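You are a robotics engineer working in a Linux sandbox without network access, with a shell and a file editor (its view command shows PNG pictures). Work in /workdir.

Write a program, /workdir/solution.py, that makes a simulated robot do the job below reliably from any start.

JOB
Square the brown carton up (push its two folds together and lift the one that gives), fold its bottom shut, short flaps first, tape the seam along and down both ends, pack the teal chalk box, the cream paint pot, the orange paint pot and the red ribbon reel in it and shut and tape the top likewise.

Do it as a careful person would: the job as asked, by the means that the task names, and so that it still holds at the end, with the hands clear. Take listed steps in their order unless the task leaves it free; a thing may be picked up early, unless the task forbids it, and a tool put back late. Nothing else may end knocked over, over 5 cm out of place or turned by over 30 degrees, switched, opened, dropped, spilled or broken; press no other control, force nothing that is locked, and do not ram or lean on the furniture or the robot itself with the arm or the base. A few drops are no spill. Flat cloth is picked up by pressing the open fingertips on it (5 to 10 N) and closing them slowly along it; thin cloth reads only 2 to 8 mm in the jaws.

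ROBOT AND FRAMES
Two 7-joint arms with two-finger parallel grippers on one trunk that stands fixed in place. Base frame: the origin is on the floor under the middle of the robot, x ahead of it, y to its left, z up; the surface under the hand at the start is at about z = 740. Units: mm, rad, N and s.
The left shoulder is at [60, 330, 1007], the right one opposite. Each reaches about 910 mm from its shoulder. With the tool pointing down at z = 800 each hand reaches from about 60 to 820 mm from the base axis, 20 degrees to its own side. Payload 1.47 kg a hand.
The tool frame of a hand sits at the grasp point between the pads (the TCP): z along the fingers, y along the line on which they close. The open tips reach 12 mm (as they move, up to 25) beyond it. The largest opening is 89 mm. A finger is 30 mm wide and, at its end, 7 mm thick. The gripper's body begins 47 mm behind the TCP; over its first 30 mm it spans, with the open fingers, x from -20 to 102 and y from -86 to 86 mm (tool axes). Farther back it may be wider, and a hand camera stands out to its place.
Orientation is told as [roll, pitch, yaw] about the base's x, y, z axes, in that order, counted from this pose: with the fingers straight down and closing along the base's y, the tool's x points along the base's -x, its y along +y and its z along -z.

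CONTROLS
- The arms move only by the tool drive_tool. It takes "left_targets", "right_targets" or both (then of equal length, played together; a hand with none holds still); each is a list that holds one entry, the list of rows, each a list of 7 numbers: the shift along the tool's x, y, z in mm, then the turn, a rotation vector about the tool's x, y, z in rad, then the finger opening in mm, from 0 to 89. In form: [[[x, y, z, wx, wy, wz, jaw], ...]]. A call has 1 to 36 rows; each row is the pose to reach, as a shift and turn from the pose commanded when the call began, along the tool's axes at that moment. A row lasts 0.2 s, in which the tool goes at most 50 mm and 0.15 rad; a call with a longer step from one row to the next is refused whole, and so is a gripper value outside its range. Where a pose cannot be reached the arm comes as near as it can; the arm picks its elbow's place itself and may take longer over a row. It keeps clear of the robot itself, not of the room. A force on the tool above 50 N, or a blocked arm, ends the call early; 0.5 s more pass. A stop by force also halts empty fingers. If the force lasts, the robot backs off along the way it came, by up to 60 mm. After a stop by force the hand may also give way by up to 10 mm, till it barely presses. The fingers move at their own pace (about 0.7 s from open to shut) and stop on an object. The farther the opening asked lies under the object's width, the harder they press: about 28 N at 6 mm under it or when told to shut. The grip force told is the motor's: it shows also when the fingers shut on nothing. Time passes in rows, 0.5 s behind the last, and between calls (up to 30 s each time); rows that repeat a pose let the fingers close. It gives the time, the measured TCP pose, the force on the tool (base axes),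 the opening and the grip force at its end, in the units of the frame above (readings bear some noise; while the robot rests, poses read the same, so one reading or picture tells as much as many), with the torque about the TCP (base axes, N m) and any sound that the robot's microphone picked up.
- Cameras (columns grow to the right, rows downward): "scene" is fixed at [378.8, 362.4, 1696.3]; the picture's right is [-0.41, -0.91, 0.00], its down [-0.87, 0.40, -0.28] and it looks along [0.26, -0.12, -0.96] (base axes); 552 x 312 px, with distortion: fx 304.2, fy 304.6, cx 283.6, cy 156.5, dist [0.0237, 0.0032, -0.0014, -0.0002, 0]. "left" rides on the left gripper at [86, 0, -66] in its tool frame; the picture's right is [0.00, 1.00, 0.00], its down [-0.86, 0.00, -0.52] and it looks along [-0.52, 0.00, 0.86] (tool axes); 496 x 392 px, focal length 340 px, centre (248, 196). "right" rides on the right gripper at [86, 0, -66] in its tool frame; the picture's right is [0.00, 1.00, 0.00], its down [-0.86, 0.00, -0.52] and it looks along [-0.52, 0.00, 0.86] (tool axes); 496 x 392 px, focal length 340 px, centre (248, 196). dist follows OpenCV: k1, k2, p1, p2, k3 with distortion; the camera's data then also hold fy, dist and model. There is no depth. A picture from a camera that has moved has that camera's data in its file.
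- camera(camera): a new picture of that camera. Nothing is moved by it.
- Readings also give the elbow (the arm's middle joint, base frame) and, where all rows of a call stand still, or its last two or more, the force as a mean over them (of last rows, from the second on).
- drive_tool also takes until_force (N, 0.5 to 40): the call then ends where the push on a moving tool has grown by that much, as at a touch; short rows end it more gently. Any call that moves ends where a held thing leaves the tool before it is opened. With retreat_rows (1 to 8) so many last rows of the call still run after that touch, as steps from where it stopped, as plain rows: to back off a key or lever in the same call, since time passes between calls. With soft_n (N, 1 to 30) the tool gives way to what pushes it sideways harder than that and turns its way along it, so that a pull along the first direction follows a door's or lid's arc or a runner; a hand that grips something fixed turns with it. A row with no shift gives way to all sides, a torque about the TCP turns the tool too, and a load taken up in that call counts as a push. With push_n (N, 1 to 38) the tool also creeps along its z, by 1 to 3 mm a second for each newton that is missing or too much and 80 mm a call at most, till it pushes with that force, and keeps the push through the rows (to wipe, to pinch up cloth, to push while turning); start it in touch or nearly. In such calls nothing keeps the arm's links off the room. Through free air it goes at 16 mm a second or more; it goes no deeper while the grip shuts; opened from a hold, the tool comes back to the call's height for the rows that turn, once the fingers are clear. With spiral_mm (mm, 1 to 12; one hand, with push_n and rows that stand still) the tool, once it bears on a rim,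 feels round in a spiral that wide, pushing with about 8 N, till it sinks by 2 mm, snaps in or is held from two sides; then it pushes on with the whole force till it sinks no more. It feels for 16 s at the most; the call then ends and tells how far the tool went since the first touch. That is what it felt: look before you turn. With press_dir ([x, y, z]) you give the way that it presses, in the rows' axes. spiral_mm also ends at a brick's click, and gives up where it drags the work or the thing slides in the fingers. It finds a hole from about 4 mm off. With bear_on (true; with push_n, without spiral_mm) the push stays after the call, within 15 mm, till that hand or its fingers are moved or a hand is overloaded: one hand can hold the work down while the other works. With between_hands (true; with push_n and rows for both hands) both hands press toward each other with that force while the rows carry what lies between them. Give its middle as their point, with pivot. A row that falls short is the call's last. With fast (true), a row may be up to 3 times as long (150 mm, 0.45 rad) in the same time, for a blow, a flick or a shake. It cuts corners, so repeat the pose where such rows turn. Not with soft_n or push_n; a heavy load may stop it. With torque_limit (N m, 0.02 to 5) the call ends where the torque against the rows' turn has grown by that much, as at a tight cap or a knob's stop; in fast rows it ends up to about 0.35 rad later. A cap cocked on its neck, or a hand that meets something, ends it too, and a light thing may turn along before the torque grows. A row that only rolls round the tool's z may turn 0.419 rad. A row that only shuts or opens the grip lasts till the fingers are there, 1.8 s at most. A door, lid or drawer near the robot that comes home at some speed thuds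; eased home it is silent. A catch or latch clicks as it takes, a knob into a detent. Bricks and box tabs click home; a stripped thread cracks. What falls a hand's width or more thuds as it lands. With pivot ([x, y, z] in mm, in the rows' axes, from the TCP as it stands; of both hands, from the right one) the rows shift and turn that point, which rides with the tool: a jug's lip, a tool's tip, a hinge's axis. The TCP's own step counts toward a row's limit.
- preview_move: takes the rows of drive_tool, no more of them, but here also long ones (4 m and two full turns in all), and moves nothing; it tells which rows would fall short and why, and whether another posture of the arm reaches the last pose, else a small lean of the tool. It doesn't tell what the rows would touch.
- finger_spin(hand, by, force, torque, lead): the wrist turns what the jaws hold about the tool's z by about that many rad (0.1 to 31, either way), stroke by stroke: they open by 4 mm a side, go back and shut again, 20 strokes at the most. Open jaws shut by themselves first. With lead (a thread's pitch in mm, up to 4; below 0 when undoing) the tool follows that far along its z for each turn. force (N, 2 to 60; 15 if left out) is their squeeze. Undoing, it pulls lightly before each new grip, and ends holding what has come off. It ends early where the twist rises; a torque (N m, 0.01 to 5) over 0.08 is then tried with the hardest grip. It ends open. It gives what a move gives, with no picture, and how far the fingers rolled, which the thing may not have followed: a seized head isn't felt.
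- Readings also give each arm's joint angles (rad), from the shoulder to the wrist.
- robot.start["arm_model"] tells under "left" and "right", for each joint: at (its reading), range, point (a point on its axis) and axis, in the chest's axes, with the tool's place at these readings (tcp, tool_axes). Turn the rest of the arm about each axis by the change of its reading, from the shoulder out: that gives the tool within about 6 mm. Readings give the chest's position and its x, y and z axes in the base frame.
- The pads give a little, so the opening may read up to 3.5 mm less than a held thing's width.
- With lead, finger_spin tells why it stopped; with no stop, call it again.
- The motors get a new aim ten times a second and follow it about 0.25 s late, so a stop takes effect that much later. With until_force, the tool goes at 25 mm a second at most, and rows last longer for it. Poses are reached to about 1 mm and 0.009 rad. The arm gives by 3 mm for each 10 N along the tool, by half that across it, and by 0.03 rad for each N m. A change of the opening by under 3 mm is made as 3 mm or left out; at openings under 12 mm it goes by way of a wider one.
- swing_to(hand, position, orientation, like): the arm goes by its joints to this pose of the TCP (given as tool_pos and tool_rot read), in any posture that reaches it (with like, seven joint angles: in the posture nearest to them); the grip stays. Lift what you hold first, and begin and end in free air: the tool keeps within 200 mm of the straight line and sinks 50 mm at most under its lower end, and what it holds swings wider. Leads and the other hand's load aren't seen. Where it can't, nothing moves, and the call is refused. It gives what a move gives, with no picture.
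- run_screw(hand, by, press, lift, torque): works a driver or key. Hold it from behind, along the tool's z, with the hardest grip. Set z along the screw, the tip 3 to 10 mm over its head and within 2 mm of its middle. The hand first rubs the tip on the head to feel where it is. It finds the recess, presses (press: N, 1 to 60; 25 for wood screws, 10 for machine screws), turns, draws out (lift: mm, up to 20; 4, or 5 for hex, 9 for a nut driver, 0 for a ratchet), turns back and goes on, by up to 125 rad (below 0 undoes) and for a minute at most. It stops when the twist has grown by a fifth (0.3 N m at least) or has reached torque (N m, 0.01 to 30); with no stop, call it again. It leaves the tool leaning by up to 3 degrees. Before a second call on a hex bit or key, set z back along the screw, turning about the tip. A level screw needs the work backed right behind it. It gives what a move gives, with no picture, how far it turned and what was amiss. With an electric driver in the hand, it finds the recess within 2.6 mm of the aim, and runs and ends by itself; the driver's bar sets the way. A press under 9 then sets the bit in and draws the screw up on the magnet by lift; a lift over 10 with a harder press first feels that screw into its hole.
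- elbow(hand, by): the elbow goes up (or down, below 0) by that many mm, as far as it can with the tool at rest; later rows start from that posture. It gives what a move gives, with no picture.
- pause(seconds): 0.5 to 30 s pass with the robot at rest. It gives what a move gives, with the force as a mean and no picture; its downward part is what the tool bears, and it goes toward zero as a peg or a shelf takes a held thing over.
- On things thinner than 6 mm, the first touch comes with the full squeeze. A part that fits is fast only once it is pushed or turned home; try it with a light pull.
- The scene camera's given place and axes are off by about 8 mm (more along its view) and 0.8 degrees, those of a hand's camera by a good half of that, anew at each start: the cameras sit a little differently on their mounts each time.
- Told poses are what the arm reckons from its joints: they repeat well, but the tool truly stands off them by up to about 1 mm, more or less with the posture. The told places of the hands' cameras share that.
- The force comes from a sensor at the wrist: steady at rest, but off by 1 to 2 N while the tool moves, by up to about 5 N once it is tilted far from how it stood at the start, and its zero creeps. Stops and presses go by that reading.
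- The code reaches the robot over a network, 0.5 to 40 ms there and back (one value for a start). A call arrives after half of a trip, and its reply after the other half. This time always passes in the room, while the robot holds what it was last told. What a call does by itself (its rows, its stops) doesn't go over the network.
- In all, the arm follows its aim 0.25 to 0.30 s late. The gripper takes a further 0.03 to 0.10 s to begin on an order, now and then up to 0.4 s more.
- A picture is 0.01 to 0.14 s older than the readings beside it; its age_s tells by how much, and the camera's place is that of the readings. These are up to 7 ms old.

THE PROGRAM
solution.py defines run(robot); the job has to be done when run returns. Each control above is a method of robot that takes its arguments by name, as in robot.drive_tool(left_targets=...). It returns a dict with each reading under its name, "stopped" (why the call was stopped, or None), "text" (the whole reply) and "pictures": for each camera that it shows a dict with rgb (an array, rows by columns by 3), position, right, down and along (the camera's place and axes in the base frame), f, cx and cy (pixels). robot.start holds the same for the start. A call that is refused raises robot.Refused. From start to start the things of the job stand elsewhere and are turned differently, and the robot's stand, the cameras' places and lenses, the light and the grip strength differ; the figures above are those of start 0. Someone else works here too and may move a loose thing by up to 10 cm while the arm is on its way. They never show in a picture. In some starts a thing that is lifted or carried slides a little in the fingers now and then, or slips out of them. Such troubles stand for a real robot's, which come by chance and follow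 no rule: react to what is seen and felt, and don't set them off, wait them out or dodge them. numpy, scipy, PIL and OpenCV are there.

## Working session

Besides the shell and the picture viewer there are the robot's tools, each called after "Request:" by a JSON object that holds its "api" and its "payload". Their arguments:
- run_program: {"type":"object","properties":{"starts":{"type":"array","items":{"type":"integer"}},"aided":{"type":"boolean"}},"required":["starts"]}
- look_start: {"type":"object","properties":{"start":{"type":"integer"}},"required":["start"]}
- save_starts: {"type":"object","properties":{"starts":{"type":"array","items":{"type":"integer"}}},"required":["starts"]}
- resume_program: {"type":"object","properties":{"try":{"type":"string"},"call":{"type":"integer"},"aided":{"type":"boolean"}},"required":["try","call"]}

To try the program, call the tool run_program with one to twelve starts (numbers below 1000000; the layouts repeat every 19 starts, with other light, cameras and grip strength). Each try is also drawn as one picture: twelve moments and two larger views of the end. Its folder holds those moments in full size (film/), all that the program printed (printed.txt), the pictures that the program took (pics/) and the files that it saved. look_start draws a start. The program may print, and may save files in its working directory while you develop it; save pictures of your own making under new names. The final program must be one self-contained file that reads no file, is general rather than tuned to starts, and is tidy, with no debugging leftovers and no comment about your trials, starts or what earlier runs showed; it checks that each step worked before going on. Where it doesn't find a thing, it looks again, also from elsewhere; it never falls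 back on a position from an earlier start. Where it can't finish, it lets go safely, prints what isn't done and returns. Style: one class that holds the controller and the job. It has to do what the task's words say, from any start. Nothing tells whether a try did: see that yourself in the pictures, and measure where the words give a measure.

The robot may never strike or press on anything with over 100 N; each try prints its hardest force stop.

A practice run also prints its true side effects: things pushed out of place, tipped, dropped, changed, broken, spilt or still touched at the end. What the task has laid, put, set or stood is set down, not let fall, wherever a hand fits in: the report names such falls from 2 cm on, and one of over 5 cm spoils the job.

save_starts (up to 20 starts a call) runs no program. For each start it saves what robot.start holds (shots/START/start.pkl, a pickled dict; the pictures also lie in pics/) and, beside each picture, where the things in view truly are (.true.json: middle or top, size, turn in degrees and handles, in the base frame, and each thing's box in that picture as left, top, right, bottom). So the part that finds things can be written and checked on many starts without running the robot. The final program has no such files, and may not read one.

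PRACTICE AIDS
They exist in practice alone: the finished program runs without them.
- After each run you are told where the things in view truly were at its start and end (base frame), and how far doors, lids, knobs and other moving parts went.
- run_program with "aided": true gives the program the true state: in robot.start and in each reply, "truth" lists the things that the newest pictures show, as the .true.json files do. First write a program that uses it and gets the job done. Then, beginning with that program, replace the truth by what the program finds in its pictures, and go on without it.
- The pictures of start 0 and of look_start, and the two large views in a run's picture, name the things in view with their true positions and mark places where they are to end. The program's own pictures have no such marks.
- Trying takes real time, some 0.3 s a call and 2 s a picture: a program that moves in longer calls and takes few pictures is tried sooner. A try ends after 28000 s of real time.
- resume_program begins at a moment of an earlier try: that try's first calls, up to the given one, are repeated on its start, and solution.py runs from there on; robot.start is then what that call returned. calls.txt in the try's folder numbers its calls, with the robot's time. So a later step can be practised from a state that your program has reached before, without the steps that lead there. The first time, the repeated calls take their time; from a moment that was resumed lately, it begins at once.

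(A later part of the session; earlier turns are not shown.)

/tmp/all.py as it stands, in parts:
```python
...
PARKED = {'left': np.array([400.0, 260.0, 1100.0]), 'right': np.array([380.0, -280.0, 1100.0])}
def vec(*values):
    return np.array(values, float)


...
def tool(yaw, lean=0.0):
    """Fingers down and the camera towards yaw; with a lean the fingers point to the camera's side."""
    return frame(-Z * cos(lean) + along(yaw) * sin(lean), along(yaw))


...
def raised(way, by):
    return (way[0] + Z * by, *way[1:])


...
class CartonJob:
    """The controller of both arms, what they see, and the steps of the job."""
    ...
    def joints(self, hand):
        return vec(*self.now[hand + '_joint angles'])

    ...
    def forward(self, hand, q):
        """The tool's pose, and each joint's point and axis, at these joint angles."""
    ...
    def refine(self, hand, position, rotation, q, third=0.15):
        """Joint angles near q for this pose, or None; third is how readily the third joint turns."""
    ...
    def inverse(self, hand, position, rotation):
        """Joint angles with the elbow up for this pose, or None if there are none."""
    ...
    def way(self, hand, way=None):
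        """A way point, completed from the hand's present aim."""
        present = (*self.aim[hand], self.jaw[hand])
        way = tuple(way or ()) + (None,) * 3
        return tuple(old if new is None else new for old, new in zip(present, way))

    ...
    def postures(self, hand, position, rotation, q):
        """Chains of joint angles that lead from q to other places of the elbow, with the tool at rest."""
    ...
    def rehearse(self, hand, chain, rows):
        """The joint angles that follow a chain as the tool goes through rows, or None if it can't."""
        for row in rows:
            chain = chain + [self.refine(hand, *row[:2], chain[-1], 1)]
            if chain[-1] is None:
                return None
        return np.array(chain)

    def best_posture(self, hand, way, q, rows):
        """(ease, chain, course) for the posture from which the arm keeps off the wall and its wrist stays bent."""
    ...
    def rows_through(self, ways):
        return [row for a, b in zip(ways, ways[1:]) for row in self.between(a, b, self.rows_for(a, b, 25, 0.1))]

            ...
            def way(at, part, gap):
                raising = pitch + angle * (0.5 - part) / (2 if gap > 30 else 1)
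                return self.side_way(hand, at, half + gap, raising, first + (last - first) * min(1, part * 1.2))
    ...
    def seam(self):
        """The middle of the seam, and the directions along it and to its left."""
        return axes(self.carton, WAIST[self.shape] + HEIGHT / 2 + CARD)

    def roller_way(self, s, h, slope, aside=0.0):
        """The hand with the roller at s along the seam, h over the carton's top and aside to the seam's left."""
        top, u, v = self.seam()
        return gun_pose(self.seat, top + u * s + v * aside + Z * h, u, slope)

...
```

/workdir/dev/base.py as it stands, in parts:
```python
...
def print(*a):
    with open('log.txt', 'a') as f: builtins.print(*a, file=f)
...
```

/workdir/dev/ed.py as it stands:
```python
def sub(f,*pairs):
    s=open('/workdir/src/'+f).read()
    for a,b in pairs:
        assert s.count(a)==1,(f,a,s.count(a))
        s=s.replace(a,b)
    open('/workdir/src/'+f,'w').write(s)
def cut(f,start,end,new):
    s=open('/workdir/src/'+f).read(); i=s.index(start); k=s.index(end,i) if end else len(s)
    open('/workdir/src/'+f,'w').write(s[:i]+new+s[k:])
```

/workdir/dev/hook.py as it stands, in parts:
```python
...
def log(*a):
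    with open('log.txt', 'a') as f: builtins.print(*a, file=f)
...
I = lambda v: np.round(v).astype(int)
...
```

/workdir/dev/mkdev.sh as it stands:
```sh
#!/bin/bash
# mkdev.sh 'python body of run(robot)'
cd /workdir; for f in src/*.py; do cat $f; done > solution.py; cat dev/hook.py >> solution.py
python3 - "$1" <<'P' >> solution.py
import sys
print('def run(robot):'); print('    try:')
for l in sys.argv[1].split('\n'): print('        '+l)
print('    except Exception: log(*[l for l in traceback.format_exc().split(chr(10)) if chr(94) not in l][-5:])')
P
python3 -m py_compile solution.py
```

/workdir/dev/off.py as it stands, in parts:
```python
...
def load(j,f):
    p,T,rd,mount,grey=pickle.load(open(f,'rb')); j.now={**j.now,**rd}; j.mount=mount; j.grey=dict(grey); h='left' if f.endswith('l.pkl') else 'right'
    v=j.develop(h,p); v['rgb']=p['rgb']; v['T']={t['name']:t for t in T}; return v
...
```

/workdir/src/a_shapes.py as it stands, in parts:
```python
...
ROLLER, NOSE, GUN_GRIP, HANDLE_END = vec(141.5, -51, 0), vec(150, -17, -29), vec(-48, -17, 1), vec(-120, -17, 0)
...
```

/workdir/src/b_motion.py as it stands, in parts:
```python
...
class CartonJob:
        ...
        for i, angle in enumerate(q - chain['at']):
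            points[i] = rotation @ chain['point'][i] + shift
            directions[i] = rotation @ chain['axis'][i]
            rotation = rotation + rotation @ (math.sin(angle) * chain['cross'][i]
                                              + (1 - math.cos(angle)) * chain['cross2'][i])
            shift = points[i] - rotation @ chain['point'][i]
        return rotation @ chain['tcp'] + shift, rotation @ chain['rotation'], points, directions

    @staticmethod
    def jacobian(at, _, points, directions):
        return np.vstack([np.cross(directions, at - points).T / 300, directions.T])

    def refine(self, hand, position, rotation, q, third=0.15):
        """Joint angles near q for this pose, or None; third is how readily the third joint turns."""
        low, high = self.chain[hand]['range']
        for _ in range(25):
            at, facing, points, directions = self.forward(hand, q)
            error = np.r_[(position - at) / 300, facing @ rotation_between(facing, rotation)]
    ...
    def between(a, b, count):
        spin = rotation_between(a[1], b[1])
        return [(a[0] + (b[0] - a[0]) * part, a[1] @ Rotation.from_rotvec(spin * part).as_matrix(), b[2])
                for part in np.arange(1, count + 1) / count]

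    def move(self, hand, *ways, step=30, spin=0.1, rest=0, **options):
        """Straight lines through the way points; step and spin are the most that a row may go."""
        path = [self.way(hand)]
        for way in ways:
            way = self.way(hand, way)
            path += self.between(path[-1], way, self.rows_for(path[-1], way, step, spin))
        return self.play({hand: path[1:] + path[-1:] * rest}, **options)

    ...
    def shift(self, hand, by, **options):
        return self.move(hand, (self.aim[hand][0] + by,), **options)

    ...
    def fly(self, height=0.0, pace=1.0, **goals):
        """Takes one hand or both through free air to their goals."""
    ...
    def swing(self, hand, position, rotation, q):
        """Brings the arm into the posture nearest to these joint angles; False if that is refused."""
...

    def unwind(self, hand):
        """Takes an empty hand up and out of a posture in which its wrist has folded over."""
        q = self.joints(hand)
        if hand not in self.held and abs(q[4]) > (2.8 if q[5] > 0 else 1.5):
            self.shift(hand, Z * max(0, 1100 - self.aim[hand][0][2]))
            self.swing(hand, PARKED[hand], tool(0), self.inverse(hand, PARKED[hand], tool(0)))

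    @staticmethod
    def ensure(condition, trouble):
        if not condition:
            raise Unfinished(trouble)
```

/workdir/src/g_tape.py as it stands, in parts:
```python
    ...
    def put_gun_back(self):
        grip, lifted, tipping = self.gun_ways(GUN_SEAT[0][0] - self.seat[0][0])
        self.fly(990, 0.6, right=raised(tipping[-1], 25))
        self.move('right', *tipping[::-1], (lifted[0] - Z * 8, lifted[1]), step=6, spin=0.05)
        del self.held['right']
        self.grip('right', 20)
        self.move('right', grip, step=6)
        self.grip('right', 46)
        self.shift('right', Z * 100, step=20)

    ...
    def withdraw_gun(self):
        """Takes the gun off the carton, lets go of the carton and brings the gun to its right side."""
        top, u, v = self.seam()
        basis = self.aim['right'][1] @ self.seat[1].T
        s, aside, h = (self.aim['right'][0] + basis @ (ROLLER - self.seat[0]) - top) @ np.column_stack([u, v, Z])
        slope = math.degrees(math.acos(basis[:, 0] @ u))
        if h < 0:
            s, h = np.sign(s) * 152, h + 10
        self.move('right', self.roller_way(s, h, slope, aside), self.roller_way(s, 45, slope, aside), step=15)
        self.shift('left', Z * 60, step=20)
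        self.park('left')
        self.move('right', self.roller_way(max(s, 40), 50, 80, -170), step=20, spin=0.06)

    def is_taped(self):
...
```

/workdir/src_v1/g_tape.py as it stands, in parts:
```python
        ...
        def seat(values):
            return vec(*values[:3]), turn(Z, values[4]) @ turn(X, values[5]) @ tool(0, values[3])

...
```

```bash
cd /workdir && cut -c1-260 runs/094_start102/log.txt | grep -v "check_carton\|contents" | awk '/fold_flaps/{f=1} f' | tail -62
```

```text
#238 is_taped [1.0, 1.0, 1.0]
#238 tape OK
#250 carry True [ 3  6 -4 12  5 18 14] [ 4  6 -2 13  8 18 20] swings 8
#253 find_carton carton_on_end [545.2  74.1 -10.1  89.8] [0.77] C[532   0 853] y80 t90 bB=90 fB=90 lB=90 lW=90
  #253 SWING left [ 6  0 -4 15  1 16 20] [ 3  0 -1 16  1 16 19] [ 6  0 -4 15  1 16 20]
  #255 SWING left [ 5  0 -5 21  8 10  8] [ 2  0 -2 21  8 10  8] [ 5  0 -5 21  8 10  8]
  #256 SWING left [ 5  0 -5 21  8 10  8] [ 2  0 -2 21  8 10  8] [ 5  0 -5 21  8 10  8]
#269 carry True [ 4  6 -6 13  6 17 13] [ 4  6 -3 14  8 17 19] swings 11
#273 find_carton upright_carton [546.5  73.5 -10.3  90.1   0.6   1.8] [0.77] C[532  -1 790] y170 t90 bB=90 fB=90 lW=90 rB=90
#273 turn_over OK
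#282 pick teal chalk box 50.0 [ 2  7 -3 16  2  8  1]
#288 put_in teal chalk box (array([546,  74, 759]), -50.0, 0) C[532  -1 790] y170 t90 bB=90 fB=90 lB=90 lW=90
#296 pick cream paint pot 46.4 [ 2  6 -3 16  1 13 -2]
#302 put_in cream paint pot (array([468,  88, 774]), 55.0, 0) C[532  -1 790] y170 t90 bB=90 fB=90 lB=90 lW=90
#310 pick orange paint pot 46.4 [ 1  8 -4 14  0 13 -7]
#317 put_in orange paint pot (array([622,  60, 774]), -63.0, 0) C[532  -2 790] y170 t90 bB=90 fB=90 lB=90 lW=90
#321 find red ribbon reel [763.  466.9  -1.6] red[ 0 -1  0] (54, 54, 31) (array([763, 468, 755]), -59.0, 0)
#331 slide 0 (array([ 713, -235,  769]), 5.0, 0) C[532  -2 790] y170 
#337 pick red ribbon reel 54.1 [ 0  9 -2 13  1  8  3]
#343 put_in red ribbon reel (array([546,  74, 787]), -134.0, 0) C[532  -2 790] y170 t90 bB=90 fB=90 lB=90 lW=90
#348 find_carton upright_carton [546.4  72.7 -10.2  90.    0.6   1.2] [0.77] C[532  -2 790] y170 t90 bB=90 fB=90 lB=90 lW=90
#348 pack OK
#368 fold_flaps C[532  -2 790] y170 t90 bB=90 bT=40 fB=90 fT=42 lT=86 lW=90 rB=90 rT=86
#371 find_carton upright_carton [544.8  73.3 -10.2  90.9  86.   43.3] [0.61, 0.42, 0.61, 0.42] C[532  -2 790] y170 t90 bB=90 bT=40 fB=90 fT=42 lB=90 lT=86 lW=90 rT=86
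#371 shut OK
#371 shut OK
#381 take_gun [ 713.3 -235.4    5.2] 45.7 [-55.1 -17.2   1.1]
#389 hold_flaps C[532  -2 790] y170 t90 bB=90 bT=90 fB=90 fT=90 lT=90 rB=90 rT=90
#391 measure_seat [-56.  -17.   -0.6] 46.8 1.00 true 46.1 [-54.8 -17.5   1.3] [ 2  5  0 15  9 10 15]
  #424 lay_tape<tap  l[585 112 863] F[ 0.4 -0.2 11.4] w0 r[329 113 972] F[-8.4 -0.8 -2.1] w22 snap C[535  -3 790] y170 t90 bB=90 bT=90 fB=90 fT=90 lB=90 lT=90 lW=90 rT=90
#424 lay_tape ..r .r r ..r r .rr rr r r ........r ...r r ...s  q1=0.7 Q [ 1 -3 11 26  6 -2 21] [ 1 -3 11 26  6 -2 21] [-2 -7 17 27  7 -4 23] [-3 -6 17 27  6 -5 23] [-4 -6 18 27  6 -5 23] [-4 -4 17 27  5 -5 23]
#429 measure_seat [-59.3 -17.   -1. ] 47.2 1.00 true 46.5 [-58.1 -17.1   1. ] [ 4 -1 -2 20  8  9 15]
  #430 STOP put_gun_back<tape stopped in row 4 (right hand): the held thing left the tool; the commanded pose is now the
  #430 put_gun_back S l[ 400  260 1100] F[-0.2 -0.5 -0.2] w89 r[ 560 -113 1086] F[ 0.9 -1.4  0.4] w0 thud C[535  -3 790] y170 t90 bT=90 fB=90 fT=90 lB=90 lT=90 lW=90 rB=90 rT=90
#430 put_gun_back RAISED Unfinished('the tape gun slipped out of the hand') 1.00 0.00 C[535  -3 790] y170 t90 bT=90 fB=90 fT=90 lB=90 lT=90 lW=90 rB=90 rT=90
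#430 let_go
#433 find_carton upright_carton [547.4  71.9 -10.1  90.7  90.  105.4] [0.47, 0.35, 0.46, 0.48, 0.67, 0.47, 0.35, 0.46, 0.48, 0.67] C[535  -3 790] y170 t90 bB=90 bT=90 fB=90 fT=90 lB=90 lT=90 lW=90 rT=90
#438 find tape gun [ 858.3 -105.   114.2] tap[0 0 0] 0 (array([ 858, -105,  769]), 114.0, 0)
#440 find tape gun [ 858.9 -104.2  113.8] tap[1 1 0] 0 (array([ 858, -105,  769]), 114.0, 0)
#450 slide 0 (array([ 768, -151,  769]), 113.0, 0) C[535  -3 790] y170 
#452 find tape gun [ 768.7 -150.1  113.4] tap[1 1 0] 0 (array([ 768, -151,  769]), 113.0, 0)
#454 find tape gun [ 768.5 -150.3  113.4] tap[1 1 0] 0 (array([ 768, -151,  769]), 113.0, 0)
  #459 SHORT drag_gun<regrip_gun right row 2 (row 2: the arm is stretched; short by 4.0 mm and 0.035 rad)
#459 drag_gun 0 (array([ 753, -164,  770]), 121.0, 0) C[535  -3 790] y170 
#463 find tape gun [ 753.2 -163.3  120.5] tap[ 0  1 -1] 0 (array([ 753, -164,  769]), 121.0, 0)
#465 find tape gun [ 753.5 -163.   120.6] tap[0 1 0] 0 (array([ 753, -164,  769]), 121.0, 0)
#474 slide 0 (array([ 665, -206,  769]), 121.0, 0) C[535  -3 790] y170 
#476 find tape gun [ 665.5 -205.   120.9] tap[1 1 0] 0 (array([ 665, -206,  769]), 121.0, 0)
#478 find tape gun [ 665.6 -205.   120.8] tap[1 1 0] 0 (array([ 665, -206,  769]), 121.0, 0)
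#483 drag_gun 0 (array([ 657, -212,  774]), 21.0, 2) C[535  -3 790] y170 
#487 find tape gun [ 657.5 -214.9   21.8] tap[ 1 -1  0] 0 (array([ 656, -214,  769]), 22.0, 0)
#489 find tape gun [ 657.5 -215.1   21.7] tap[ 2 -1  0] 0 (array([ 656, -214,  769]), 22.0, 0)
#493 drag_gun 0 (array([ 713, -235,  774]), 6.0, 2) C[535  -3 790] y170 
#497 find tape gun [ 712.9 -237.4    6.7] tap[ 1 -1  1] 0 (array([ 712, -236,  769]), 6.0, 0)
#499 find tape gun [ 713.  -237.5    6.7] tap[ 1 -1  1] 0 (array([ 712, -236,  769]), 6.0, 0)
#499 fetch_gun 0 (array([ 712, -236,  769]), 6.0, 0) C[535  -3 790] y170 
#502 find_carton upright_carton [547.5  71.9 -10.1  90.7  90.  105.9] [0.66, 0.43, 0.42, 0.46, 0.66, 0.66, 0.43, 0.42, 0.46, 0.66] C[535  -3 790] y170 t90 bB=90 bT=90 fB=90 fT=90 lB=90 lT=90 lW=90 rT=90
#502 shut OK
#505 find_carton upright_carton [548.3  71.5 -10.3  89.8  90.   92.8] [0.64, 0.47, 0.64, 0.47] C[535  -3 790] y170 t90 bB=90 bT=90 fB=90 fT=90 lB=90 lT=90 lW=90 rT=90
#508 is_taped [1.0, 1.0, 1.0]
#508 tape OK
#508 let_go
```

```bash
cd /workdir && for f in runs/0[89]*/log.txt; do grep -H "measure_seat" $f | tail -1 | sed 's/runs.//; s/.log.txt//; s/measure_seat.*true//' ; done | cut -c1-110 | awk '{print $1, $(NF-6),$(NF-5),$(NF-4),$(NF-3),$(NF-2),$(NF-1),$NF}' | tail -48
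```

```text
085_start38:#461 22 -8 -13 17 26 -9 -6]
085_start39:#420 4 -5 0 24 8 8 17]
085_start40:#416 4 -5 -2 24 7 8 17]
085_start41:#415 4 -4 -1 23 9 8 15]
085_start42:#386 1 -3 1 23 9 9 15]
085_start43:#387 6 -3 -4 22 6 8 16]
085_start44:#394 5 -3 -2 23 7 8 16]
085_start45:#489 1 5 1 15 8 10 15]
085_start46:#386 3 -3 -1 22 8 9 16]
085_start47:#434 3 -4 -1 23 8 8 16]
087_start38:#461 [-10 8 18 17 26 -9 -6]
088_start38:#462 22 -8 -13 17 26 -9 -6]
090_start48:#376 3 -4 0 23 8 8 16]
090_start50:#385 6 -5 -3 24 6 8 17]
090_start51:#419 5 -6 -2 24 7 8 17]
090_start52:#412 5 -5 -1 25 7 7 17]
090_start53:#400 22 -10 -12 17 24 -10 -4]
090_start54:#689 5 -4 -2 23 8 8 16]
090_start55:#392 2 -3 0 22 9 9 15]
090_start56:#428 6 -4 -1 23 7 7 17]
094_start102:#429 4 -1 -2 20 8 9 15]
```

```bash
cd /workdir && sed -n 85,145p src/a_shapes.py && cat >> dev/hook.py <<'P'
def swing_path(j, way):
    q0 = j.joints('right'); q1 = j.inverse('right', *way[:2]); top, u, v = j.seam(); out = []
    for part in np.linspace(0, 1, 9):
        p, R = j.forward('right', q0 + (q1 - q0) * part)[:2]
        out.append(I((p + R @ j.seat[1].T @ (ROLLER - j.seat[0]) - top) @ np.column_stack([u, v, Z])).tolist())
    log('PATH', I(q0 * 10), I(q1 * 10), out)
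P
dev/mkdev.sh "j=resumed(robot,'094_start102',424); j.sync(); j.jaw['left']=89; j.carton[:2]=(548.5,72.5)
for h in (50,90): swing_path(j, j.roller_way(40,h,80,-170))
way=j.roller_way(40,50,80,-170); rows=j.rows_through([j.way('right'),way])
log(I(j.rehearse('right',[j.joints('right')],rows)[::2]*10))
jtrace(j,n=2); j.move('right', way, step=20, spin=0.06)"
```

```text
    else:
        body = drum(0, 0, width / 2 - 0.5, -height / 2, height / 2)
    if tipped:
        rotation = turn(Y if height > width else X, 90)
        body, size = body @ rotation.T, np.abs(rotation @ size).round()
    return lambda place: placed([(body, colour)], axes(place, size[2] / 2)[0], turn(Z, place[2])), size


# The tape gun in its own axes: x from the handle to the roller, z along the roller.
GUN_HUB = vec(35.7, 10.3, 0)
GUN = [(drum(*GUN_HUB[:2], 53.3, -23, 24.5), 'orange'), (drum(*GUN_HUB[:2], 36.1, 24.4, 24.9), 'red'),
       (brick(vec(-152, -27.2, -16), X * 128, Y * 21.4, Z * 31), 'red')]
GUN_PLATE = (np.array([(-38, -33, -28), (-38, 23, -28), (68, 23, -28), (144, -46, -28), (137, -53, -28)], float), None)
# Points on the roll and on the handle that show however the gun lies.
GUN_MARKS = [(np.array([GUN_HUB + along(a) * 48 for a in range(30, 151, 15)]), 'orange'),
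             (np.array([(x, -17, 0) for x in range(-145, -45, 12)], float), 'red')]
GUN_HEIGHT = 29.0
ROLLER, NOSE, GUN_GRIP, HANDLE_END = vec(141.5, -51, 0), vec(150, -17, -29), vec(-48, -17, 1), vec(-120, -17, 0)
GUN_SEAT = (vec(-55, -17, -2), tool(0, 45))
# The ways in which the gun rests, by its roll about the handle: how far its nose is raised, and its height.
GUN_RESTS = {0: (0, GUN_HEIGHT), 180: (4, 27), 90: (7, 45), -90: (21, 50)}


def lying_gun(place, rest=0, bodies=None):
    """The gun in one of its rests, or other bodies that are given in its axes."""
    pitch, height = GUN_RESTS[rest]
    bodies = bodies or {0: GUN, 180: [GUN[0], GUN[2], GUN_PLATE]}.get(rest, [GUN[0], GUN[2]])
    return placed(bodies, axes(place, height)[0], turn(Z, place[2]) @ turn(Y, -pitch) @ turn(X, rest))


def handle_end(place, rest=0):
    """Where the hand takes the gun to bring it back after a fall."""
    return axes(place, 31)[0] + turn(Z, place[2]) @ turn(X, rest) @ HANDLE_END * (1, 1, 0)


def gun_balls(place, rest):
    """Balls on the table that make up the lying gun's footprint."""
    balls = np.array([(*GUN_HUB, 54), (*ROLLER, 13), (100, -25, 0, 25), (-140, -17, 0, 12), (-80, -17, 0, 12)])
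    balls[:, :3] = axes(place)[0] + balls[:, :3] @ (turn(Z, place[2]) @ turn(X, rest)).T * (1, 1, 0)
    return balls


def gun_frame(u, slope):
    """The gun's axes with its roller across u and its handle raised by slope from the direction against u."""
    x = u * cos(slope) - Z * sin(slope)
    y = u * sin(slope) + Z * cos(slope)
    return np.column_stack([x, y, np.cross(x, y)])


def gun_pose(seat, roller, u, slope):
    """The way point that puts the roller at a point; seat is the tool's pose in the gun's axes."""
    basis = gun_frame(u, slope)
    return roller + basis @ (seat[0] - ROLLER), basis @ seat[1], 0


# How far the blank slides while it opens.
SLIDE = 90.0
# The height of the carton's floor, and the hand's lean and yaw at each place in the carton.
FLOOR = 2 * CARD
STANCES = {-1: (-20, 0), 0: (8, -40), 1: (-20, -180)}
```

Request:
{"api": "resume_program", "payload": {"try": "092_start102", "call": 460, "aided": true}}

```text
start 102: the program ran to its end; ended at 1093 s after 9 calls; force stops 0; side effects: tape gun is still touched; picture: runs/095_start102/film.png
truly, at the start (base frame, mm): brown carton middle [597.0, 123.0, 742.0], turned -65.0 degrees; teal chalk box middle [709.0, 372.0, 752.0], turned 17.0 degrees; brown carton inside top [558.0, 106.0, 818.0], turned -65.0 degrees; cream paint pot middle [572.0, 372.0, 767.0], turned 65.0 degrees; orange paint pot middle [621.0, 454.0, 767.0], turned 97.0 degrees; red ribbon reel middle [763.0, 468.0, 755.0], turned -59.0 degrees; brown carton back bottom flap middle [581.0, -49.0, 751.0], turned to 0.0 degrees (shut 90.0, open 0.0); brown carton front bottom flap middle [518.0, 87.0, 742.0], turned to 0.0 degrees (shut 90.0, open 0.0); brown carton left bottom flap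 middle [507.0, 121.0, 748.0], turned to 0.0 degrees (shut 90.0, open 0.0); brown carton back wall middle [659.0, -13.0, 751.0], turned to 178.0 degrees (shut 90.0, open 0.0); brown carton left wall middle [582.0, 155.0, 748.0], turned to 2.0 degrees (shut 90.0, open 0.0); brown carton back top flap middle [738.0, 23.0, 751.0], turned to 0.0 degrees (shut 90.0, open 0.0); brown carton front top flap middle [675.0, 159.0, 742.0], turned to 0.0 degrees (shut 90.0, open 0.0); brown carton left top flap middle [657.0, 190.0, 748.0], turned to 0.0 degrees (shut 90.0, open 0.0); red tape gun middle [712.0, -234.0, 769.0], turned 5.0 degrees
truly, at the end (base frame, mm): brown carton middle [535.0, -3.0, 790.0], turned 170.0 degrees; teal chalk box middle [549.0, 72.0, 759.0], turned -50.0 degrees; brown carton inside top [549.0, 73.0, 748.0], turned 170.0 degrees; cream paint pot middle [473.0, 86.0, 774.0], turned 30.0 degrees; orange paint pot middle [627.0, 59.0, 774.0], turned -63.0 degrees; red ribbon reel middle [550.0, 71.0, 787.0], turned -135.0 degrees; red tape gun middle [583.0, -111.0, 1043.0], turned -28.0 degrees; brown carton front top flap middle [542.0, 35.0, 838.0], turned to 90.2 degrees (shut 90.0, open 0.0); brown carton left top flap middle [621.0, 60.0, 834.0], turned to 90.0 degrees (shut 90.0, open 0.0); brown carton right top flap middle [476.0, 86.0, 834.0], turned to 90.0 degrees (shut 90.0, open 0.0); brown carton back top flap middle [555.0, 111.0, 838.0], turned to 90.3 degrees (shut 90.0, open 0.0); brown carton right wall middle [439.0, 93.0, 790.0], turned to 89.9 degrees (shut 90.0, open 0.0); brown carton left wall middle [659.0, 54.0, 790.0], turned to 89.9 degrees (shut 90.0, open 0.0); brown carton back wall middle [562.0, 149.0, 790.0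], turned to 90.1 degrees (shut 90.0, open 0.0); brown carton front bottom flap middle [542.0, 35.0, 742.0], turned to 90.0 degrees (shut 90.0, open 0.0); brown carton left bottom flap middle [621.0, 60.0, 745.0], turned to 89.7 degrees (shut 90.0, open 0.0)
truly, parts that move: brown carton back bottom flap turns from 90 (shut) to 0 (open) degrees: 0 at the start, 0 to 90.3 on the way, 90 at the end; brown carton front bottom flap turns from 90 (shut) to 0 (open) degrees: 0 at the start, -1.4 to 90.3 on the way, 90 at the end; brown carton left bottom flap turns from 90 (shut) to 0 (open) degrees: 0 at the start, 0 to 90 on the way, 89.7 at the end; brown carton back wall turns from 90 (shut) to 0 (open) degrees: 178 at the start, 45 to 178 on the way, 90.1 at the end; brown carton left wall turns from 90 (shut) to 0 (open) degrees: 2 at the start, 2 to 135 on the way, 89.9 at the end; brown carton back top flap turns from 90 (shut) to 0 (open) degrees: 0 at the start, -0.5 to 90.3 on the way, 90.3 at the end; brown carton front top flap turns from 90 (shut) to 0 (open) degrees: 0 at the start, -2.6 to 90.3 on the way, 90.2 at the end; brown carton left top flap turns from 90 (shut) to 0 (open) degrees: 0 at the start, 0 to 91.3 on the way, 90 at the end
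```

```bash
cd /workdir && cat runs/095*/log.txt
```

```text
PATH [13 -1  2 23 17 -5  9] [ 2 -1  0 20  8  9 15] [[-157, 12, 45], [-123, 48, 57], [-87, 68, 70], [-51, 70, 80], [-18, 56, 84], [9, 23, 82], [30, -26, 74], [41, -91, 63], [40, -170, 50]]
PATH [13 -1  2 23 17 -5  9] [ 2 -1  0 19  8 10 16] [[-157, 12, 45], [-125, 55, 64], [-90, 81, 84], [-56, 87, 101], [-23, 74, 112], [6, 40, 115], [28, -13, 111], [40, -84, 101], [40, -170, 90]]
[[ 13  -1   2  23  17  -5   9]
 [ 13  -2   0  22  21  -4   5]
 [ 16  -2  -5  21  25  -4  -1]
 [ 19  -3  -9  20  27  -5  -4]
 [ 21  -4 -12  19  27  -6  -6]
 [ 23  -6 -14  17  27  -7  -7]
 [ 24  -7 -15  15  27  -9  -7]
 [ 25  -8 -16  13  27 -11  -8]]
  0 [ 326   98 1064] [13 -2  1 22 20 -4  6] [  57 -330 1305]
  2 [ 354   73 1069] [15 -2 -3 21 24 -4  1] [  73 -346 1304]
  4 [ 382   48 1072] [17 -3 -7 21 26 -4 -2] [  99 -362 1300]
  6 [ 413   24 1076] [ 20  -3 -10  20  27  -5  -4] [ 129 -380 1292]
  8 [ 441   -1 1080] [ 22  -5 -12  19  26  -6  -4] [ 167 -402 1275]
  10 [ 471  -26 1083] [ 23  -6 -13  18  26  -7  -5] [ 197 -417 1257]
  12 [ 500  -51 1087] [ 24  -7 -14  17  26  -8  -6] [ 226 -424 1236]
  14 [ 529  -76 1090] [ 24  -8 -14  15  25 -10  -6] [ 252 -424 1214]
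  16 [ 558 -100 1094] [ 25  -9 -15  13  25 -11  -7] [ 276 -413 1194]
```

```bash
cd /workdir && cat dev/off.py | head -30; cat > dev/t40.py <<'P'
import sys,pickle,types,numpy as np
src=''.join(open(f).read() for f in sorted(__import__('glob').glob('/workdir/src/*.py')))
exec(src)
np.set_printoptions(precision=1, suppress=True, linewidth=200)
I = lambda v: np.round(v).astype(int)
start=pickle.load(open('/workdir/sv/7/start.pkl','rb'))
j=CartonJob(types.SimpleNamespace(start=start,Refused=Exception))
d=pickle.load(open('/workdir/runs/094_start102/s_424.pkl','rb')); d['shape']=globals()[d['shape']]; j.__dict__.update(d)
top,u,v=j.seam()
def path(q0,q1):
    out=[]
    for part in np.linspace(0,1,7):
        p,R=j.forward('right',q0+(q1-q0)*part)[:2]
        out.append((I((p+R@j.seat[1].T@(ROLLER-j.seat[0])-top)@np.column_stack([u,v,Z])).tolist(),I(p).tolist()))
    print(out)
way=j.roller_way(40,50,80,-170)
for q in ([1.3,-.1,.2,2.3,1.7,-.5,.9],[1.4,.1,.1,2.6,1.3,-.8,1.4]):
    w0=j.roller_way(-157,45,50,12); q=j.refine('right',*w0[:2],vec(*q),1); print('start',I(q*10))
    rows=j.rows_through([w0,way])
    for ch in j.postures('right',*w0[:2],q):
        c=j.rehearse('right',ch,rows); print(len(ch),I(ch[-1]*10),I(j.forward('right',ch[-1])[2][3]),None if c is None else I(c[-1]*10))
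    e,ch,l=j.best_posture('right',w0,q,rows); print('best',e,len(ch),I(l[-1]*10))
    qn=j.inverse('right',*way[:2]); c=j.rehearse('right',[q],rows)
    for k in (0,len(c)//2,-1): print(I(c[k]*10)); path(c[k],qn)
P
python3 dev/t40.py
```

```text
# offline harness
import sys,pickle,time,types,glob
sys.path.insert(0,'/workdir/dev')
import numpy as np
np.set_printoptions(precision=1,suppress=True,linewidth=200)
src=''.join(open(f).read()+'\n\n' for f in sorted(glob.glob('/workdir/src/*.py')))
exec(compile(src,'all','exec'),globals())
open('/tmp/all.py','w').write(src)
def job(i):
    r=types.SimpleNamespace(Refused=KeyError,start=pickle.load(open(f'/workdir/sv/{i}/start.pkl','rb'))); j=CartonJob(r)
    j.V={}
    for n in ('L1','R1','L2','R2','L3','R3'):
        p=pickle.load(open(f'/workdir/sv/{i}/v_{n}.pkl','rb'))[0]; j.V[n]=j.develop('left' if n[0]=='L' else 'right',p); j.V[n]['rgb']=p['rgb']
    j.T=pickle.load(open(f'/workdir/sv/{i}/truth.pkl','rb')); return j
def true_blank(T):
    loc={'front bottom flap':(0,-86),'front top flap':(0,86),'back bottom flap':(150,-86),'back top flap':(150,86),'back wall':(150,0),'left wall':(-35,0),'left bottom flap':(-35,-82),'left top flap':(-35,82)}
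    P=[(loc[k],T['brown carton '+k]['centre'][:2]) for k in loc if 'brown carton '+k in T]
    a=np.array([complex(*p[0]) for p in P])-75; b=np.array([complex(*p[1]) for p in P])
    r=np.vdot(a-a.mean(),b-b.mean()); r/=abs(r); c=b.mean()-r*a.mean(); return vec(c.real,c.imag,np.degrees(np.angle(r)))
def draw(j,view,bodies,sc=2,reach=3):
    im=cv2.resize(view['rgb'][:,:,::-1],None,fx=sc,fy=sc,interpolation=cv2.INTER_CUBIC)
    for c,m in j.outline(view,bodies):
        for p in m[:,5:7]: cv2.circle(im,tuple(np.round((p+.5)*sc-.5).astype(int).tolist()),1,(255,0,0),-1)
    for p in j.edges(view,bodies,reach)[0][:,5:7]: im[min(int((p[1]+.5)*sc),im.shape[0]-1),min(int((p[0]+.5)*sc),im.shape[1]-1)]=(0,255,0)
    return im
def mont(ims,cols):
    h=max(i.shape[0] for i in ims); w=max(i.shape[1] for i in ims); M=np.zeros((h*((len(ims)+cols-1)//cols),w*cols,3),np.uint8)
    for k,i in enumerate(ims): M[k//cols*h:k//cols*h+i.shape[0],k%cols*w:k%cols*w+i.shape[1]]=i if i.ndim==3 else i[...,None]
    cv2.imwrite('/workdir/pics/m.png',M)
def cal(i):
start [13 -1  2 22 19 -6  8]
1 [13 -1  2 22 19 -6  8] [  60 -296 1303] [ 25  -7 -18  13  29 -10  -9]
2 [16 -1 -1 22 18 -6  8] [  65 -297 1303] [ 25  -8 -15  13  26 -11  -7]
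3 [19 -1 -4 22 18 -6  8] [  72 -298 1303] [ 25 -10 -14  13  24 -11  -6]
4 [23 -1 -8 22 18 -6  8] [  80 -298 1302] [ 26 -11 -12  14  22 -12  -5]
5 [ 26  -1 -10  22  17  -7   9] [  97 -300 1301] [ 26 -12 -12  14  21 -13  -4]
2 [10 -1  5 22 19 -5  8] [  54 -295 1303] [ 25  -7 -18  13  29 -10  -9]
3 [ 6 -1  8 22 19 -5  7] [  45 -294 1302] [ 25  -7 -18  13  29 -10  -9]
4 [ 3 -1 11 21 20 -5  7] [  31 -291 1301] [ 25  -7 -18  13  29 -10  -9]
5 [ 1 -2 13 21 22 -4  5] [  12 -285 1297] [ 25  -7 -18  13  29 -10  -9]
best -171.54470383760366 1 [ 25  -7 -18  13  29 -10  -9]
[13 -1  2 22 19 -6  8]
[([-157, 12, 45], [293, 131, 1061]), ([-101, 63, 68], [363, 145, 1088]), ([-48, 82, 89], [426, 136, 1111]), ([-3, 67, 98], [480, 106, 1124]), ([30, 19, 92], [521, 56, 1124]), ([47, -62, 73], [546, -14, 1113]), ([40, -170, 50], [553, -100, 1093])]
[ 19  -3 -11  19  30  -5  -7]
[([-56, -79, 41], [423, 15, 1077]), ([89, -89, 106], [523, -28, 1126]), ([179, -83, 189], [580, -55, 1187]), ([204, -60, 240], [601, -59, 1227]), ([178, -43, 224], [598, -52, 1223]), ([120, -72, 145], [582, -59, 1172]), ([40, -170, 50], [553, -100, 1093])]
[ 25  -7 -18  13  29 -10  -9]
[([40, -170, 50], [553, -100, 1093]), ([204, -233, 157], [637, -196, 1188]), ([302, -278, 326], [658, -258, 1318]), ([308, -245, 465], [634, -239, 1413]), ([258, -145, 455], [610, -157, 1406]), ([179, -91, 273], [596, -91, 1279]), ([40, -170, 50], [553, -100, 1093])]
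start [14 -1  1 22 18 -6  8]
1 [14 -1  1 22 18 -6  8] [  61 -296 1303] [ 25  -7 -17  13  28 -10  -9]
2 [17 -1 -2 22 18 -6  8] [  67 -297 1303] [ 25  -9 -15  13  25 -11  -7]
3 [20 -1 -5 22 18 -6  8] [  74 -298 1303] [ 25 -10 -13  13  23 -12  -6]
4 [24 -1 -8 22 18 -7  8] [  84 -299 1302] [ 26 -11 -12  14  22 -12  -5]
5 [ 27  -2 -11  22  17  -7   9] [ 106 -300 1300] [ 26 -12 -11  14  21 -13  -4]
2 [11 -1  4 22 19 -6  8] [  56 -296 1303] [ 25  -7 -18  13  29 -10  -9]
3 [ 8 -1  7 22 19 -5  7] [  48 -294 1302] [ 25  -7 -18  13  29 -10  -9]
4 [ 4 -1 10 22 20 -5  7] [  37 -292 1301] [ 25  -7 -18  13  29 -10  -9]
5 [ 2 -2 12 21 21 -4  6] [  18 -287 1299] [ 25  -7 -18  13  29 -10  -9]
best -171.33508682940007 1 [ 25  -7 -17  13  28 -10  -9]
[14 -1  1 22 18 -6  8]
[([-157, 12, 45], [293, 131, 1061]), ([-101, 63, 68], [363, 145, 1088]), ([-48, 82, 88], [426, 136, 1111]), ([-3, 67, 97], [480, 106, 1124]), ([30, 19, 91], [521, 56, 1124]), ([47, -62, 73], [546, -14, 1113]), ([40, -170, 50], [553, -100, 1093])]
[ 20  -3 -11  19  29  -5  -7]
[([-57, -79, 41], [423, 16, 1077]), ([86, -81, 113], [520, -23, 1132]), ([172, -72, 197], [576, -48, 1195]), ([195, -51, 246], [595, -52, 1233]), ([171, -39, 226], [593, -48, 1226]), ([117, -71, 146], [579, -57, 1173]), ([40, -170, 50], [553, -100, 1093])]
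[ 25  -7 -17  13  28 -10  -9]
[([40, -170, 50], [553, -100, 1093]), ([205, -229, 164], [636, -196, 1195]), ([300, -274, 339], [655, -256, 1328]), ([301, -239, 477], [628, -234, 1423]), ([251, -139, 461], [604, -152, 1411]), ([176, -89, 275], [593, -88, 1281]), ([40, -170, 50], [553, -100, 1093])]
```

```bash
cd /workdir && cat dev/ed.py && python3 - <<'P'
import sys; sys.path.insert(0,'dev')
from ed import *
sub('b_motion.py','''    def unwind(self, hand):
        """Takes an empty hand up and out of a posture in which its wrist has folded over."""
        q = self.joints(hand)
        if hand not in self.held and abs(q[4]) > (2.8 if q[5] > 0 else 1.5):
            self.shift(hand, Z * max(0, 1100 - self.aim[hand][0][2]))
            self.swing(hand, PARKED[hand], tool(0), self.inverse(hand, PARKED[hand], tool(0)))
''','''    def is_folded_over(self, hand):
        q = self.joints(hand)
        return abs(q[4]) > (2.8 if q[5] > 0 else 1.5)

    def swing_plainly(self, hand, position, rotation):
        """Swings to a pose in the posture with the elbow up and the wrist bent the usual way; False if it can't."""
        q = self.inverse(hand, position, rotation)
        return q is not None and self.swing(hand, position, rotation, q)

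    def unwind(self, hand):
        """Takes a hand up and out of a posture in which its wrist has folded over."""
        if self.is_folded_over(hand):
            lift = Z * (70 if hand in self.held else 0)
            self.shift(hand, Z * max(0, 1100 - self.aim[hand][0][2]) + lift)
            self.swing_plainly(hand, PARKED[hand] + lift, tool(0))
''')
sub('g_tape.py','''        self.move('right', self.roller_way(max(s, 40), 50, 80, -170), step=20, spin=0.06)
''','''        beside = self.roller_way(max(s, 40), 50, 80, -170)
        self.move('right', self.between(self.way('right'), beside, 3)[0], step=20, spin=0.06)
        if not (self.is_folded_over('right') and self.swing_plainly('right', *beside[:2])):
            self.move('right', beside, step=20, spin=0.06)
''')
sub('g_tape.py','''        self.fly(990, 0.6, right=raised(tipping[-1], 25))
        self.move('right', *tipping[::-1], (lifted[0] - Z * 8, lifted[1]), step=6, spin=0.05)
        del self.held['right']
''','''        self.ensure(self.fly(990, 0.6, right=raised(tipping[-1], 25)), "the tape gun can't be brought to its place")
        self.move('right', *tipping[::-1], (lifted[0] - Z * 8, lifted[1]), step=6, spin=0.05)
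        del self.held['right']
''')
P
grep -h "SHORT" runs/0[6-9]*/log.txt | awk '{print $3}' | sort | uniq -c | sort -rn; grep -H "SHORT.*put_gun_back" runs/0[6-9]*/log.txt | cut -c1-200
```

```text
def sub(f,*pairs):
    s=open('/workdir/src/'+f).read()
    for a,b in pairs:
        assert s.count(a)==1,(f,a,s.count(a))
        s=s.replace(a,b)
    open('/workdir/src/'+f,'w').write(s)
def cut(f,start,end,new):
    s=open('/workdir/src/'+f).read(); i=s.index(start); k=s.index(end,i) if end else len(s)
    open('/workdir/src/'+f,'w').write(s[:i]+new+s[k:])
    145 overhead<find
    134 fetch_gun<<lambda>
     62 find_carton<find_carton_afresh
     35 take_gun<tape
     12 lay_tape<tape
      9 lay_gun_home<fetch_gun
      9 flip_gun<regrip_gun
      8 put_gun_back<tape
      6 withdraw_gun<tape
      5 put_gun_back<run
      4 tape_shows<tape
      4 put_gun_back<let_go
      4 let_go<attempt
      4 find_carton<tape
      3 unwind<unwind
      2 regrip_gun<fetch_gun
      2 park<work
      2 carry<bring_to_station
      1 tape<attempt
      1 regrip_gun<run
      1 regrip_gun<reverse
      1 let_go<work
      1 drag_gun<regrip_gun
runs/067_start0/log.txt:  #505 SHORT put_gun_back<tape right row 21 (row 21: joint 1, 6 at its end (1 is at the shoulder); short by 7.0 mm and 0.07 rad)
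runs/067_start0/log.txt:  #506 SHORT put_gun_back<tape right row 1 (row 1: joint 1, 6 at its end (1 is at the shoulder); short by 4.0 mm and 0.035 rad)
runs/067_start0/log.txt:  #553 SHORT put_gun_back<let_go right row 2 (row 2: joint 1, 6 at its end (1 is at the shoulder); short by 13.0 mm and 0.0 rad)
runs/067_start0/log.txt:  #554 SHORT put_gun_back<let_go right row 1 (row 1: joint 1, 6 at its end (1 is at the shoulder); short by 6.0 mm and 0.035 rad)
runs/067_start0/log.txt:  #577 SHORT put_gun_back<let_go right row 2 (row 2: joint 1, 6 at its end (1 is at the shoulder); short by 10.0 mm and 0.0 rad)
runs/067_start0/log.txt:  #578 SHORT put_gun_back<let_go right row 1 (row 1: joint 1, 6 at its end (1 is at the shoulder); short by 6.0 mm and 0.035 rad)
runs/069_start4/log.txt:  #459 SHORT put_gun_back<tape right row 20 (row 20: joint 5, 6 at its end (1 is at the shoulder); short by 7.0 mm and 0.052 rad)
runs/069_start4/log.txt:  #460 SHORT put_gun_back<tape right row 3 (row 3: joint 5, 6 at its end (1 is at the shoulder); short by 6.0 mm and 0.035 rad)
runs/085_start38/log.txt:  #462 SHORT put_gun_back<tape right row 20 (row 20: joint 1, 6 at its end (1 is at the shoulder); short by 7.0 mm and 0.07 rad)
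runs/085_start38/log.txt:  #463 SHORT put_gun_back<tape right row 1 (row 1: joint 1, 6 at its end (1 is at the shoulder); short by 4.0 mm and 0.035 rad)
runs/087_start38/log.txt:  #462 SHORT put_gun_back<run right row 20 (row 20: joint 6 at its end (1 is at the shoulder); short by 7.0 mm and 0.087 rad)
runs/087_start38/log.txt:  #463 SHORT put_gun_back<run right row 1 (row 1: joint 6 at its end (1 is at the shoulder); short by 4.0 mm and 0.035 rad)
runs/088_start38/log.txt:  #463 SHORT put_gun_back<run right row 20 (row 20: joint 1, 6 at its end (1 is at the shoulder); short by 8.0 mm and 0.087 rad)
runs/088_start38/log.txt:  #464 SHORT put_gun_back<run right row 1 (row 1: joint 1, 6 at its end (1 is at the shoulder); short by 4.0 mm and 0.035 rad)
runs/088_start38/log.txt:  #469 SHORT put_gun_back<run right row 5 (row 5: joint 7 at its end (1 is at the shoulder); short by 4.0 mm and 0.0 rad)
runs/090_start53/log.txt:  #401 SHORT put_gun_back<tape right row 15 (row 15: joint 6 at its end (1 is at the shoulder); short by 4.0 mm and 0.035 rad)
runs/090_start53/log.txt:  #402 SHORT put_gun_back<tape right row 2 (row 2: joint 1, 6 at its end (1 is at the shoulder); short by 6.0 mm and 0.035 rad)Traceback (most recent call last):
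  File "<stdin>", line 3, in <module>
  File "/workdir/dev/ed.py", line 3, in sub
    for a,b in pairs:
        ^^^
ValueError: too many values to unpack (expected 2)
```

```bash
cd /workdir && python3 - <<'P'
import sys; sys.path.insert(0,'dev')
from ed import *
sub('b_motion.py',('''    def unwind(self, hand):
        """Takes an empty hand up and out of a posture in which its wrist has folded over."""
        q = self.joints(hand)
        if hand not in self.held and abs(q[4]) > (2.8 if q[5] > 0 else 1.5):
            self.shift(hand, Z * max(0, 1100 - self.aim[hand][0][2]))
            self.swing(hand, PARKED[hand], tool(0), self.inverse(hand, PARKED[hand], tool(0)))
''','''    def is_folded_over(self, hand):
        q = self.joints(hand)
        return abs(q[4]) > (2.8 if q[5] > 0 else 1.5)

    def swing_plainly(self, hand, position, rotation):
        """Swings to a pose in the posture with the elbow up and the wrist bent the usual way; False if it can't."""
        q = self.inverse(hand, position, rotation)
        return q is not None and self.swing(hand, position, rotation, q)

    def unwind(self, hand):
        """Takes a hand up and out of a posture in which its wrist has folded over."""
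        if self.is_folded_over(hand):
            goal = PARKED[hand] + Z * (70 if hand in self.held else 0)
            self.shift(hand, Z * max(0, goal[2] - self.aim[hand][0][2]))
            self.swing_plainly(hand, goal, tool(0))
'''))
sub('g_tape.py',('''        self.move('right', self.roller_way(max(s, 40), 50, 80, -170), step=20, spin=0.06)
''','''        beside = self.roller_way(max(s, 40), 50, 80, -170)
        self.move('right', self.between(self.way('right'), beside, 3)[0], step=20, spin=0.06)
        if not (self.is_folded_over('right') and self.swing_plainly('right', *beside[:2])):
            self.move('right', beside, step=20, spin=0.06)
'''),('''        self.fly(990, 0.6, right=raised(tipping[-1], 25))
        self.move('right', *tipping[::-1], (lifted[0] - Z * 8, lifted[1]), step=6, spin=0.05)
        del self.held['right']
''','''        self.ensure(self.fly(990, 0.6, right=raised(tipping[-1], 25))
                    and self.move('right', *tipping[::-1], (lifted[0] - Z * 8, lifted[1]), step=6, spin=0.05),
                    "the tape gun can't be brought back to its place")
        del self.held['right']
'''))
P
grep -h "SHORT.*\(withdraw_gun\|lay_tape\|take_gun\)" runs/0[7-9]*/log.txt | cut -c1-170 | head -20
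dev/mkdev.sh "j=resumed(robot,'094_start102',424); j.sync(); j.jaw['left']=89; j.carton[:2]=(548.5,72.5); j.places['tape gun']=j.gun_home=vec(712,-234,5)
j.verbose=('withdraw','swing','put_gun','run')
beside = j.roller_way(40, 50, 80, -170)
j.move('right', j.between(j.way('right'), beside, 3)[0], step=20, spin=0.06); log(I(j.joints('right')*10))
log(j.is_folded_over('right') and j.swing_plainly('right', *beside[:2]), I(j.joints('right')*10), j.now['clock'])
j.measure_seat(); j.put_gun_back(); j.fetch_gun(); j.is_taped()"
```

```text
  #518 SHORT lay_tape<tape right row 1 (row 1: the arm would meet the robot's body; short by 6.0 mm and 0.035 rad)
```

Request:
{"api": "resume_program", "payload": {"try": "092_start102", "call": 460, "aided": true}}

```text
start 102: the program ran to its end; ended at 1091 s after 6 calls; force stops 0; side effects: tape gun is still touched; picture: runs/096_start102/film.png
truly, at the start (base frame, mm): brown carton middle [597.0, 123.0, 742.0], turned -65.0 degrees; teal chalk box middle [709.0, 372.0, 752.0], turned 17.0 degrees; brown carton inside top [558.0, 106.0, 818.0], turned -65.0 degrees; cream paint pot middle [572.0, 372.0, 767.0], turned 65.0 degrees; orange paint pot middle [621.0, 454.0, 767.0], turned 97.0 degrees; red ribbon reel middle [763.0, 468.0, 755.0], turned -59.0 degrees; brown carton back bottom flap middle [581.0, -49.0, 751.0], turned to 0.0 degrees (shut 90.0, open 0.0); brown carton front bottom flap middle [518.0, 87.0, 742.0], turned to 0.0 degrees (shut 90.0, open 0.0); brown carton left bottom flap middle [507.0, 121.0, 748.0], turned to 0.0 degrees (shut 90.0, open 0.0); brown carton back wall middle [659.0, -13.0, 751.0], turned to 178.0 degrees (shut 90.0, open 0.0); brown carton left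 wall middle [582.0, 155.0, 748.0], turned to 2.0 degrees (shut 90.0, open 0.0); brown carton back top flap middle [738.0, 23.0, 751.0], turned to 0.0 degrees (shut 90.0, open 0.0); brown carton front top flap middle [675.0, 159.0, 742.0], turned to 0.0 degrees (shut 90.0, open 0.0); brown carton left top flap middle [657.0, 190.0, 748.0], turned to 0.0 degrees (shut 90.0, open 0.0); red tape gun middle [712.0, -234.0, 769.0], turned 5.0 degrees
truly, at the end (base frame, mm): brown carton middle [535.0, -3.0, 790.0], turned 170.0 degrees; red tape gun middle [592.0, -137.0, 1022.0], turned -16.0 degrees; brown carton front top flap middle [542.0, 35.0, 838.0], turned to 90.2 degrees (shut 90.0, open 0.0); brown carton left top flap middle [621.0, 60.0, 834.0], turned to 90.0 degrees (shut 90.0, open 0.0); brown carton right top flap middle [476.0, 86.0, 834.0], turned to 90.0 degrees (shut 90.0, open 0.0); brown carton back top flap middle [555.0, 111.0, 838.0], turned to 90.3 degrees (shut 90.0, open 0.0); brown carton back wall middle [562.0, 149.0, 790.0], turned to 90.1 degrees (shut 90.0, open 0.0); orange pumpkin pick middle [700.0, -458.0, 782.0], turned -121.0 degrees
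truly, parts that move: brown carton back bottom flap turns from 90 (shut) to 0 (open) degrees: 0 at the start, 0 to 0 on the way, 0 at the end; brown carton front bottom flap turns from 90 (shut) to 0 (open) degrees: 0 at the start, 0 to 0 on the way, 0 at the end; brown carton left bottom flap turns from 90 (shut) to 0 (open) degrees: 0 at the start, 0 to 0 on the way, 0 at the end; brown carton back wall turns from 90 (shut) to 0 (open) degrees: 178 at the start, 90.1 to 178 on the way, 90.1 at the end; brown carton left wall turns from 90 (shut) to 0 (open) degrees: 2 at the start, 2 to 2 on the way, 2 at the end; brown carton back top flap turns from 90 (shut) to 0 (open) degrees: 0 at the start, 0 to 90.3 on the way, 90.3 at the end; brown carton front top flap turns from 90 (shut) to 0 (open) degrees: 0 at the start, 0 to 90.2 on the way, 90.2 at the end; brown carton left top flap turns from 90 (shut) to 0 (open) degrees: 0 at the start, 0 to 90 on the way, 90 at the end
```

```bash
cd /workdir && cut -c1-150 runs/096*/log.txt; head -470 runs/096*/calls.txt | tail -11
```

```text
  #425 run<<module>  l[ 399  261 1100] F[ 0.4 -0.5  0.1] w89 r[ 383   47 1072] F[ 0.  -1.  -4.7] w22  C[535  -3 790] y170 t90 bT=90 fT=90 lT=90 rT=90
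[17 -3 -7 21 26 -4 -2]
  #425 REFUSED right [17 -3 -7 21 26 -4 -2] [ 2 -1  0 20  8  9 15] it found no way there; nothing moved
False [17 -3 -7 21 26 -4 -2] 1085.0
#426 measure_seat [-57.2 -17.   -3.6] 43.7 0.93 true 43.5 [-55.2 -16.9  -3.1] [17 -3 -7 21 26 -4 -2]
  #427 REFUSED right [19 -3 -8 17 27 -7 -4] [ 2 -5  0 19  0 17  2] it found no way there; nothing moved
  #427 UNWIND right [17 -3 -7 21 26 -4 -2] [19 -3 -8 17 27 -7 -4]
  #428 SHORT put_gun_back<run right row 18 (row 18: joint 1, 6 at its end (1 is at the shoulder); short by 3.0 mm and 0.017 rad)
  #428 put_gun_back  l[ 399  261 1100] F[ 0.3 -0.4 -0.1] w89 r[ 544 -139 1059] F[ 0.8  0.1 -3.5] w22  C[535  -3 790] y170 t90 bT=90 fT=90 lT=90 rT=90
#428 put_gun_back RAISED Unfinished("the tape gun can't be brought back to its place") 0.93 0.00 C[535  -3 790] y170 t90 bT=90 fT=90 lT=90 rT=90
                "the tape gun can't be brought back to its place")   File "solution.py", line 678, in ensure     raise Unfinished(trouble) <run_path>.
454 1071.2 s drive_tool
455 1072.8 s drive_tool
456 1074.4 s drive_tool
457 1076.0 s drive_tool
458 1078.3 s drive_tool
459 1079.5 s drive_tool
460 1083.1 s drive_tool
461 1085.0 s drive_tool
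462 1085.1 s camera
463 1086.5 s drive_tool
464 1090.9 s drive_tool
```

```bash
cd /workdir && python3 - <<'P'
import sys; sys.path.insert(0,'dev')
from ed import *
cut('b_motion.py','    def swing_plainly','    @staticmethod\n    def ensure','''    def unfold(self, hand, way):
        """Goes to a way point on the curve along which each joint turns evenly to the arm's usual posture."""
        q, goal = self.joints(hand), self.inverse(hand, *way[:2])
        if goal is not None:
            curve = [self.forward(hand, q + (goal - q) * part)[:2] for part in np.arange(1, 20) / 20]
            self.move(hand, *curve, way[:2], step=25, spin=0.08)

    def unwind(self, hand):
        """Takes a hand up and out of a posture in which its wrist has folded over."""
        if self.is_folded_over(hand):
            self.shift(hand, Z * max(0, 1100 - self.aim[hand][0][2]))
            if hand in self.held:
                self.unfold(hand, self.aim[hand])
            else:
                self.swing(hand, PARKED[hand], tool(0), self.inverse(hand, PARKED[hand], tool(0)))

''')
sub('g_tape.py',('''        if not (self.is_folded_over('right') and self.swing_plainly('right', *beside[:2])):
            self.move('right', beside, step=20, spin=0.06)
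''','''        if self.is_folded_over('right'):
            self.unfold('right', beside)
        self.move('right', beside, step=20, spin=0.06)
'''))
P
dev/mkdev.sh "j=resumed(robot,'094_start102',424); j.sync(); j.jaw['left']=89; j.carton[:2]=(548.5,72.5); j.places['tape gun']=j.gun_home=vec(712,-234,5)
beside = j.roller_way(40, 50, 80, -170)
j.move('right', j.between(j.way('right'), beside, 3)[0], step=20, spin=0.06); log(I(j.joints('right')*10))
pl=j.play; jtrace(j,n=4); j.unfold('right', beside); j.play=pl
j.measure_seat(); j.put_gun_back(); j.fetch_gun(); j.is_taped()"
```

```text
(no output)
```

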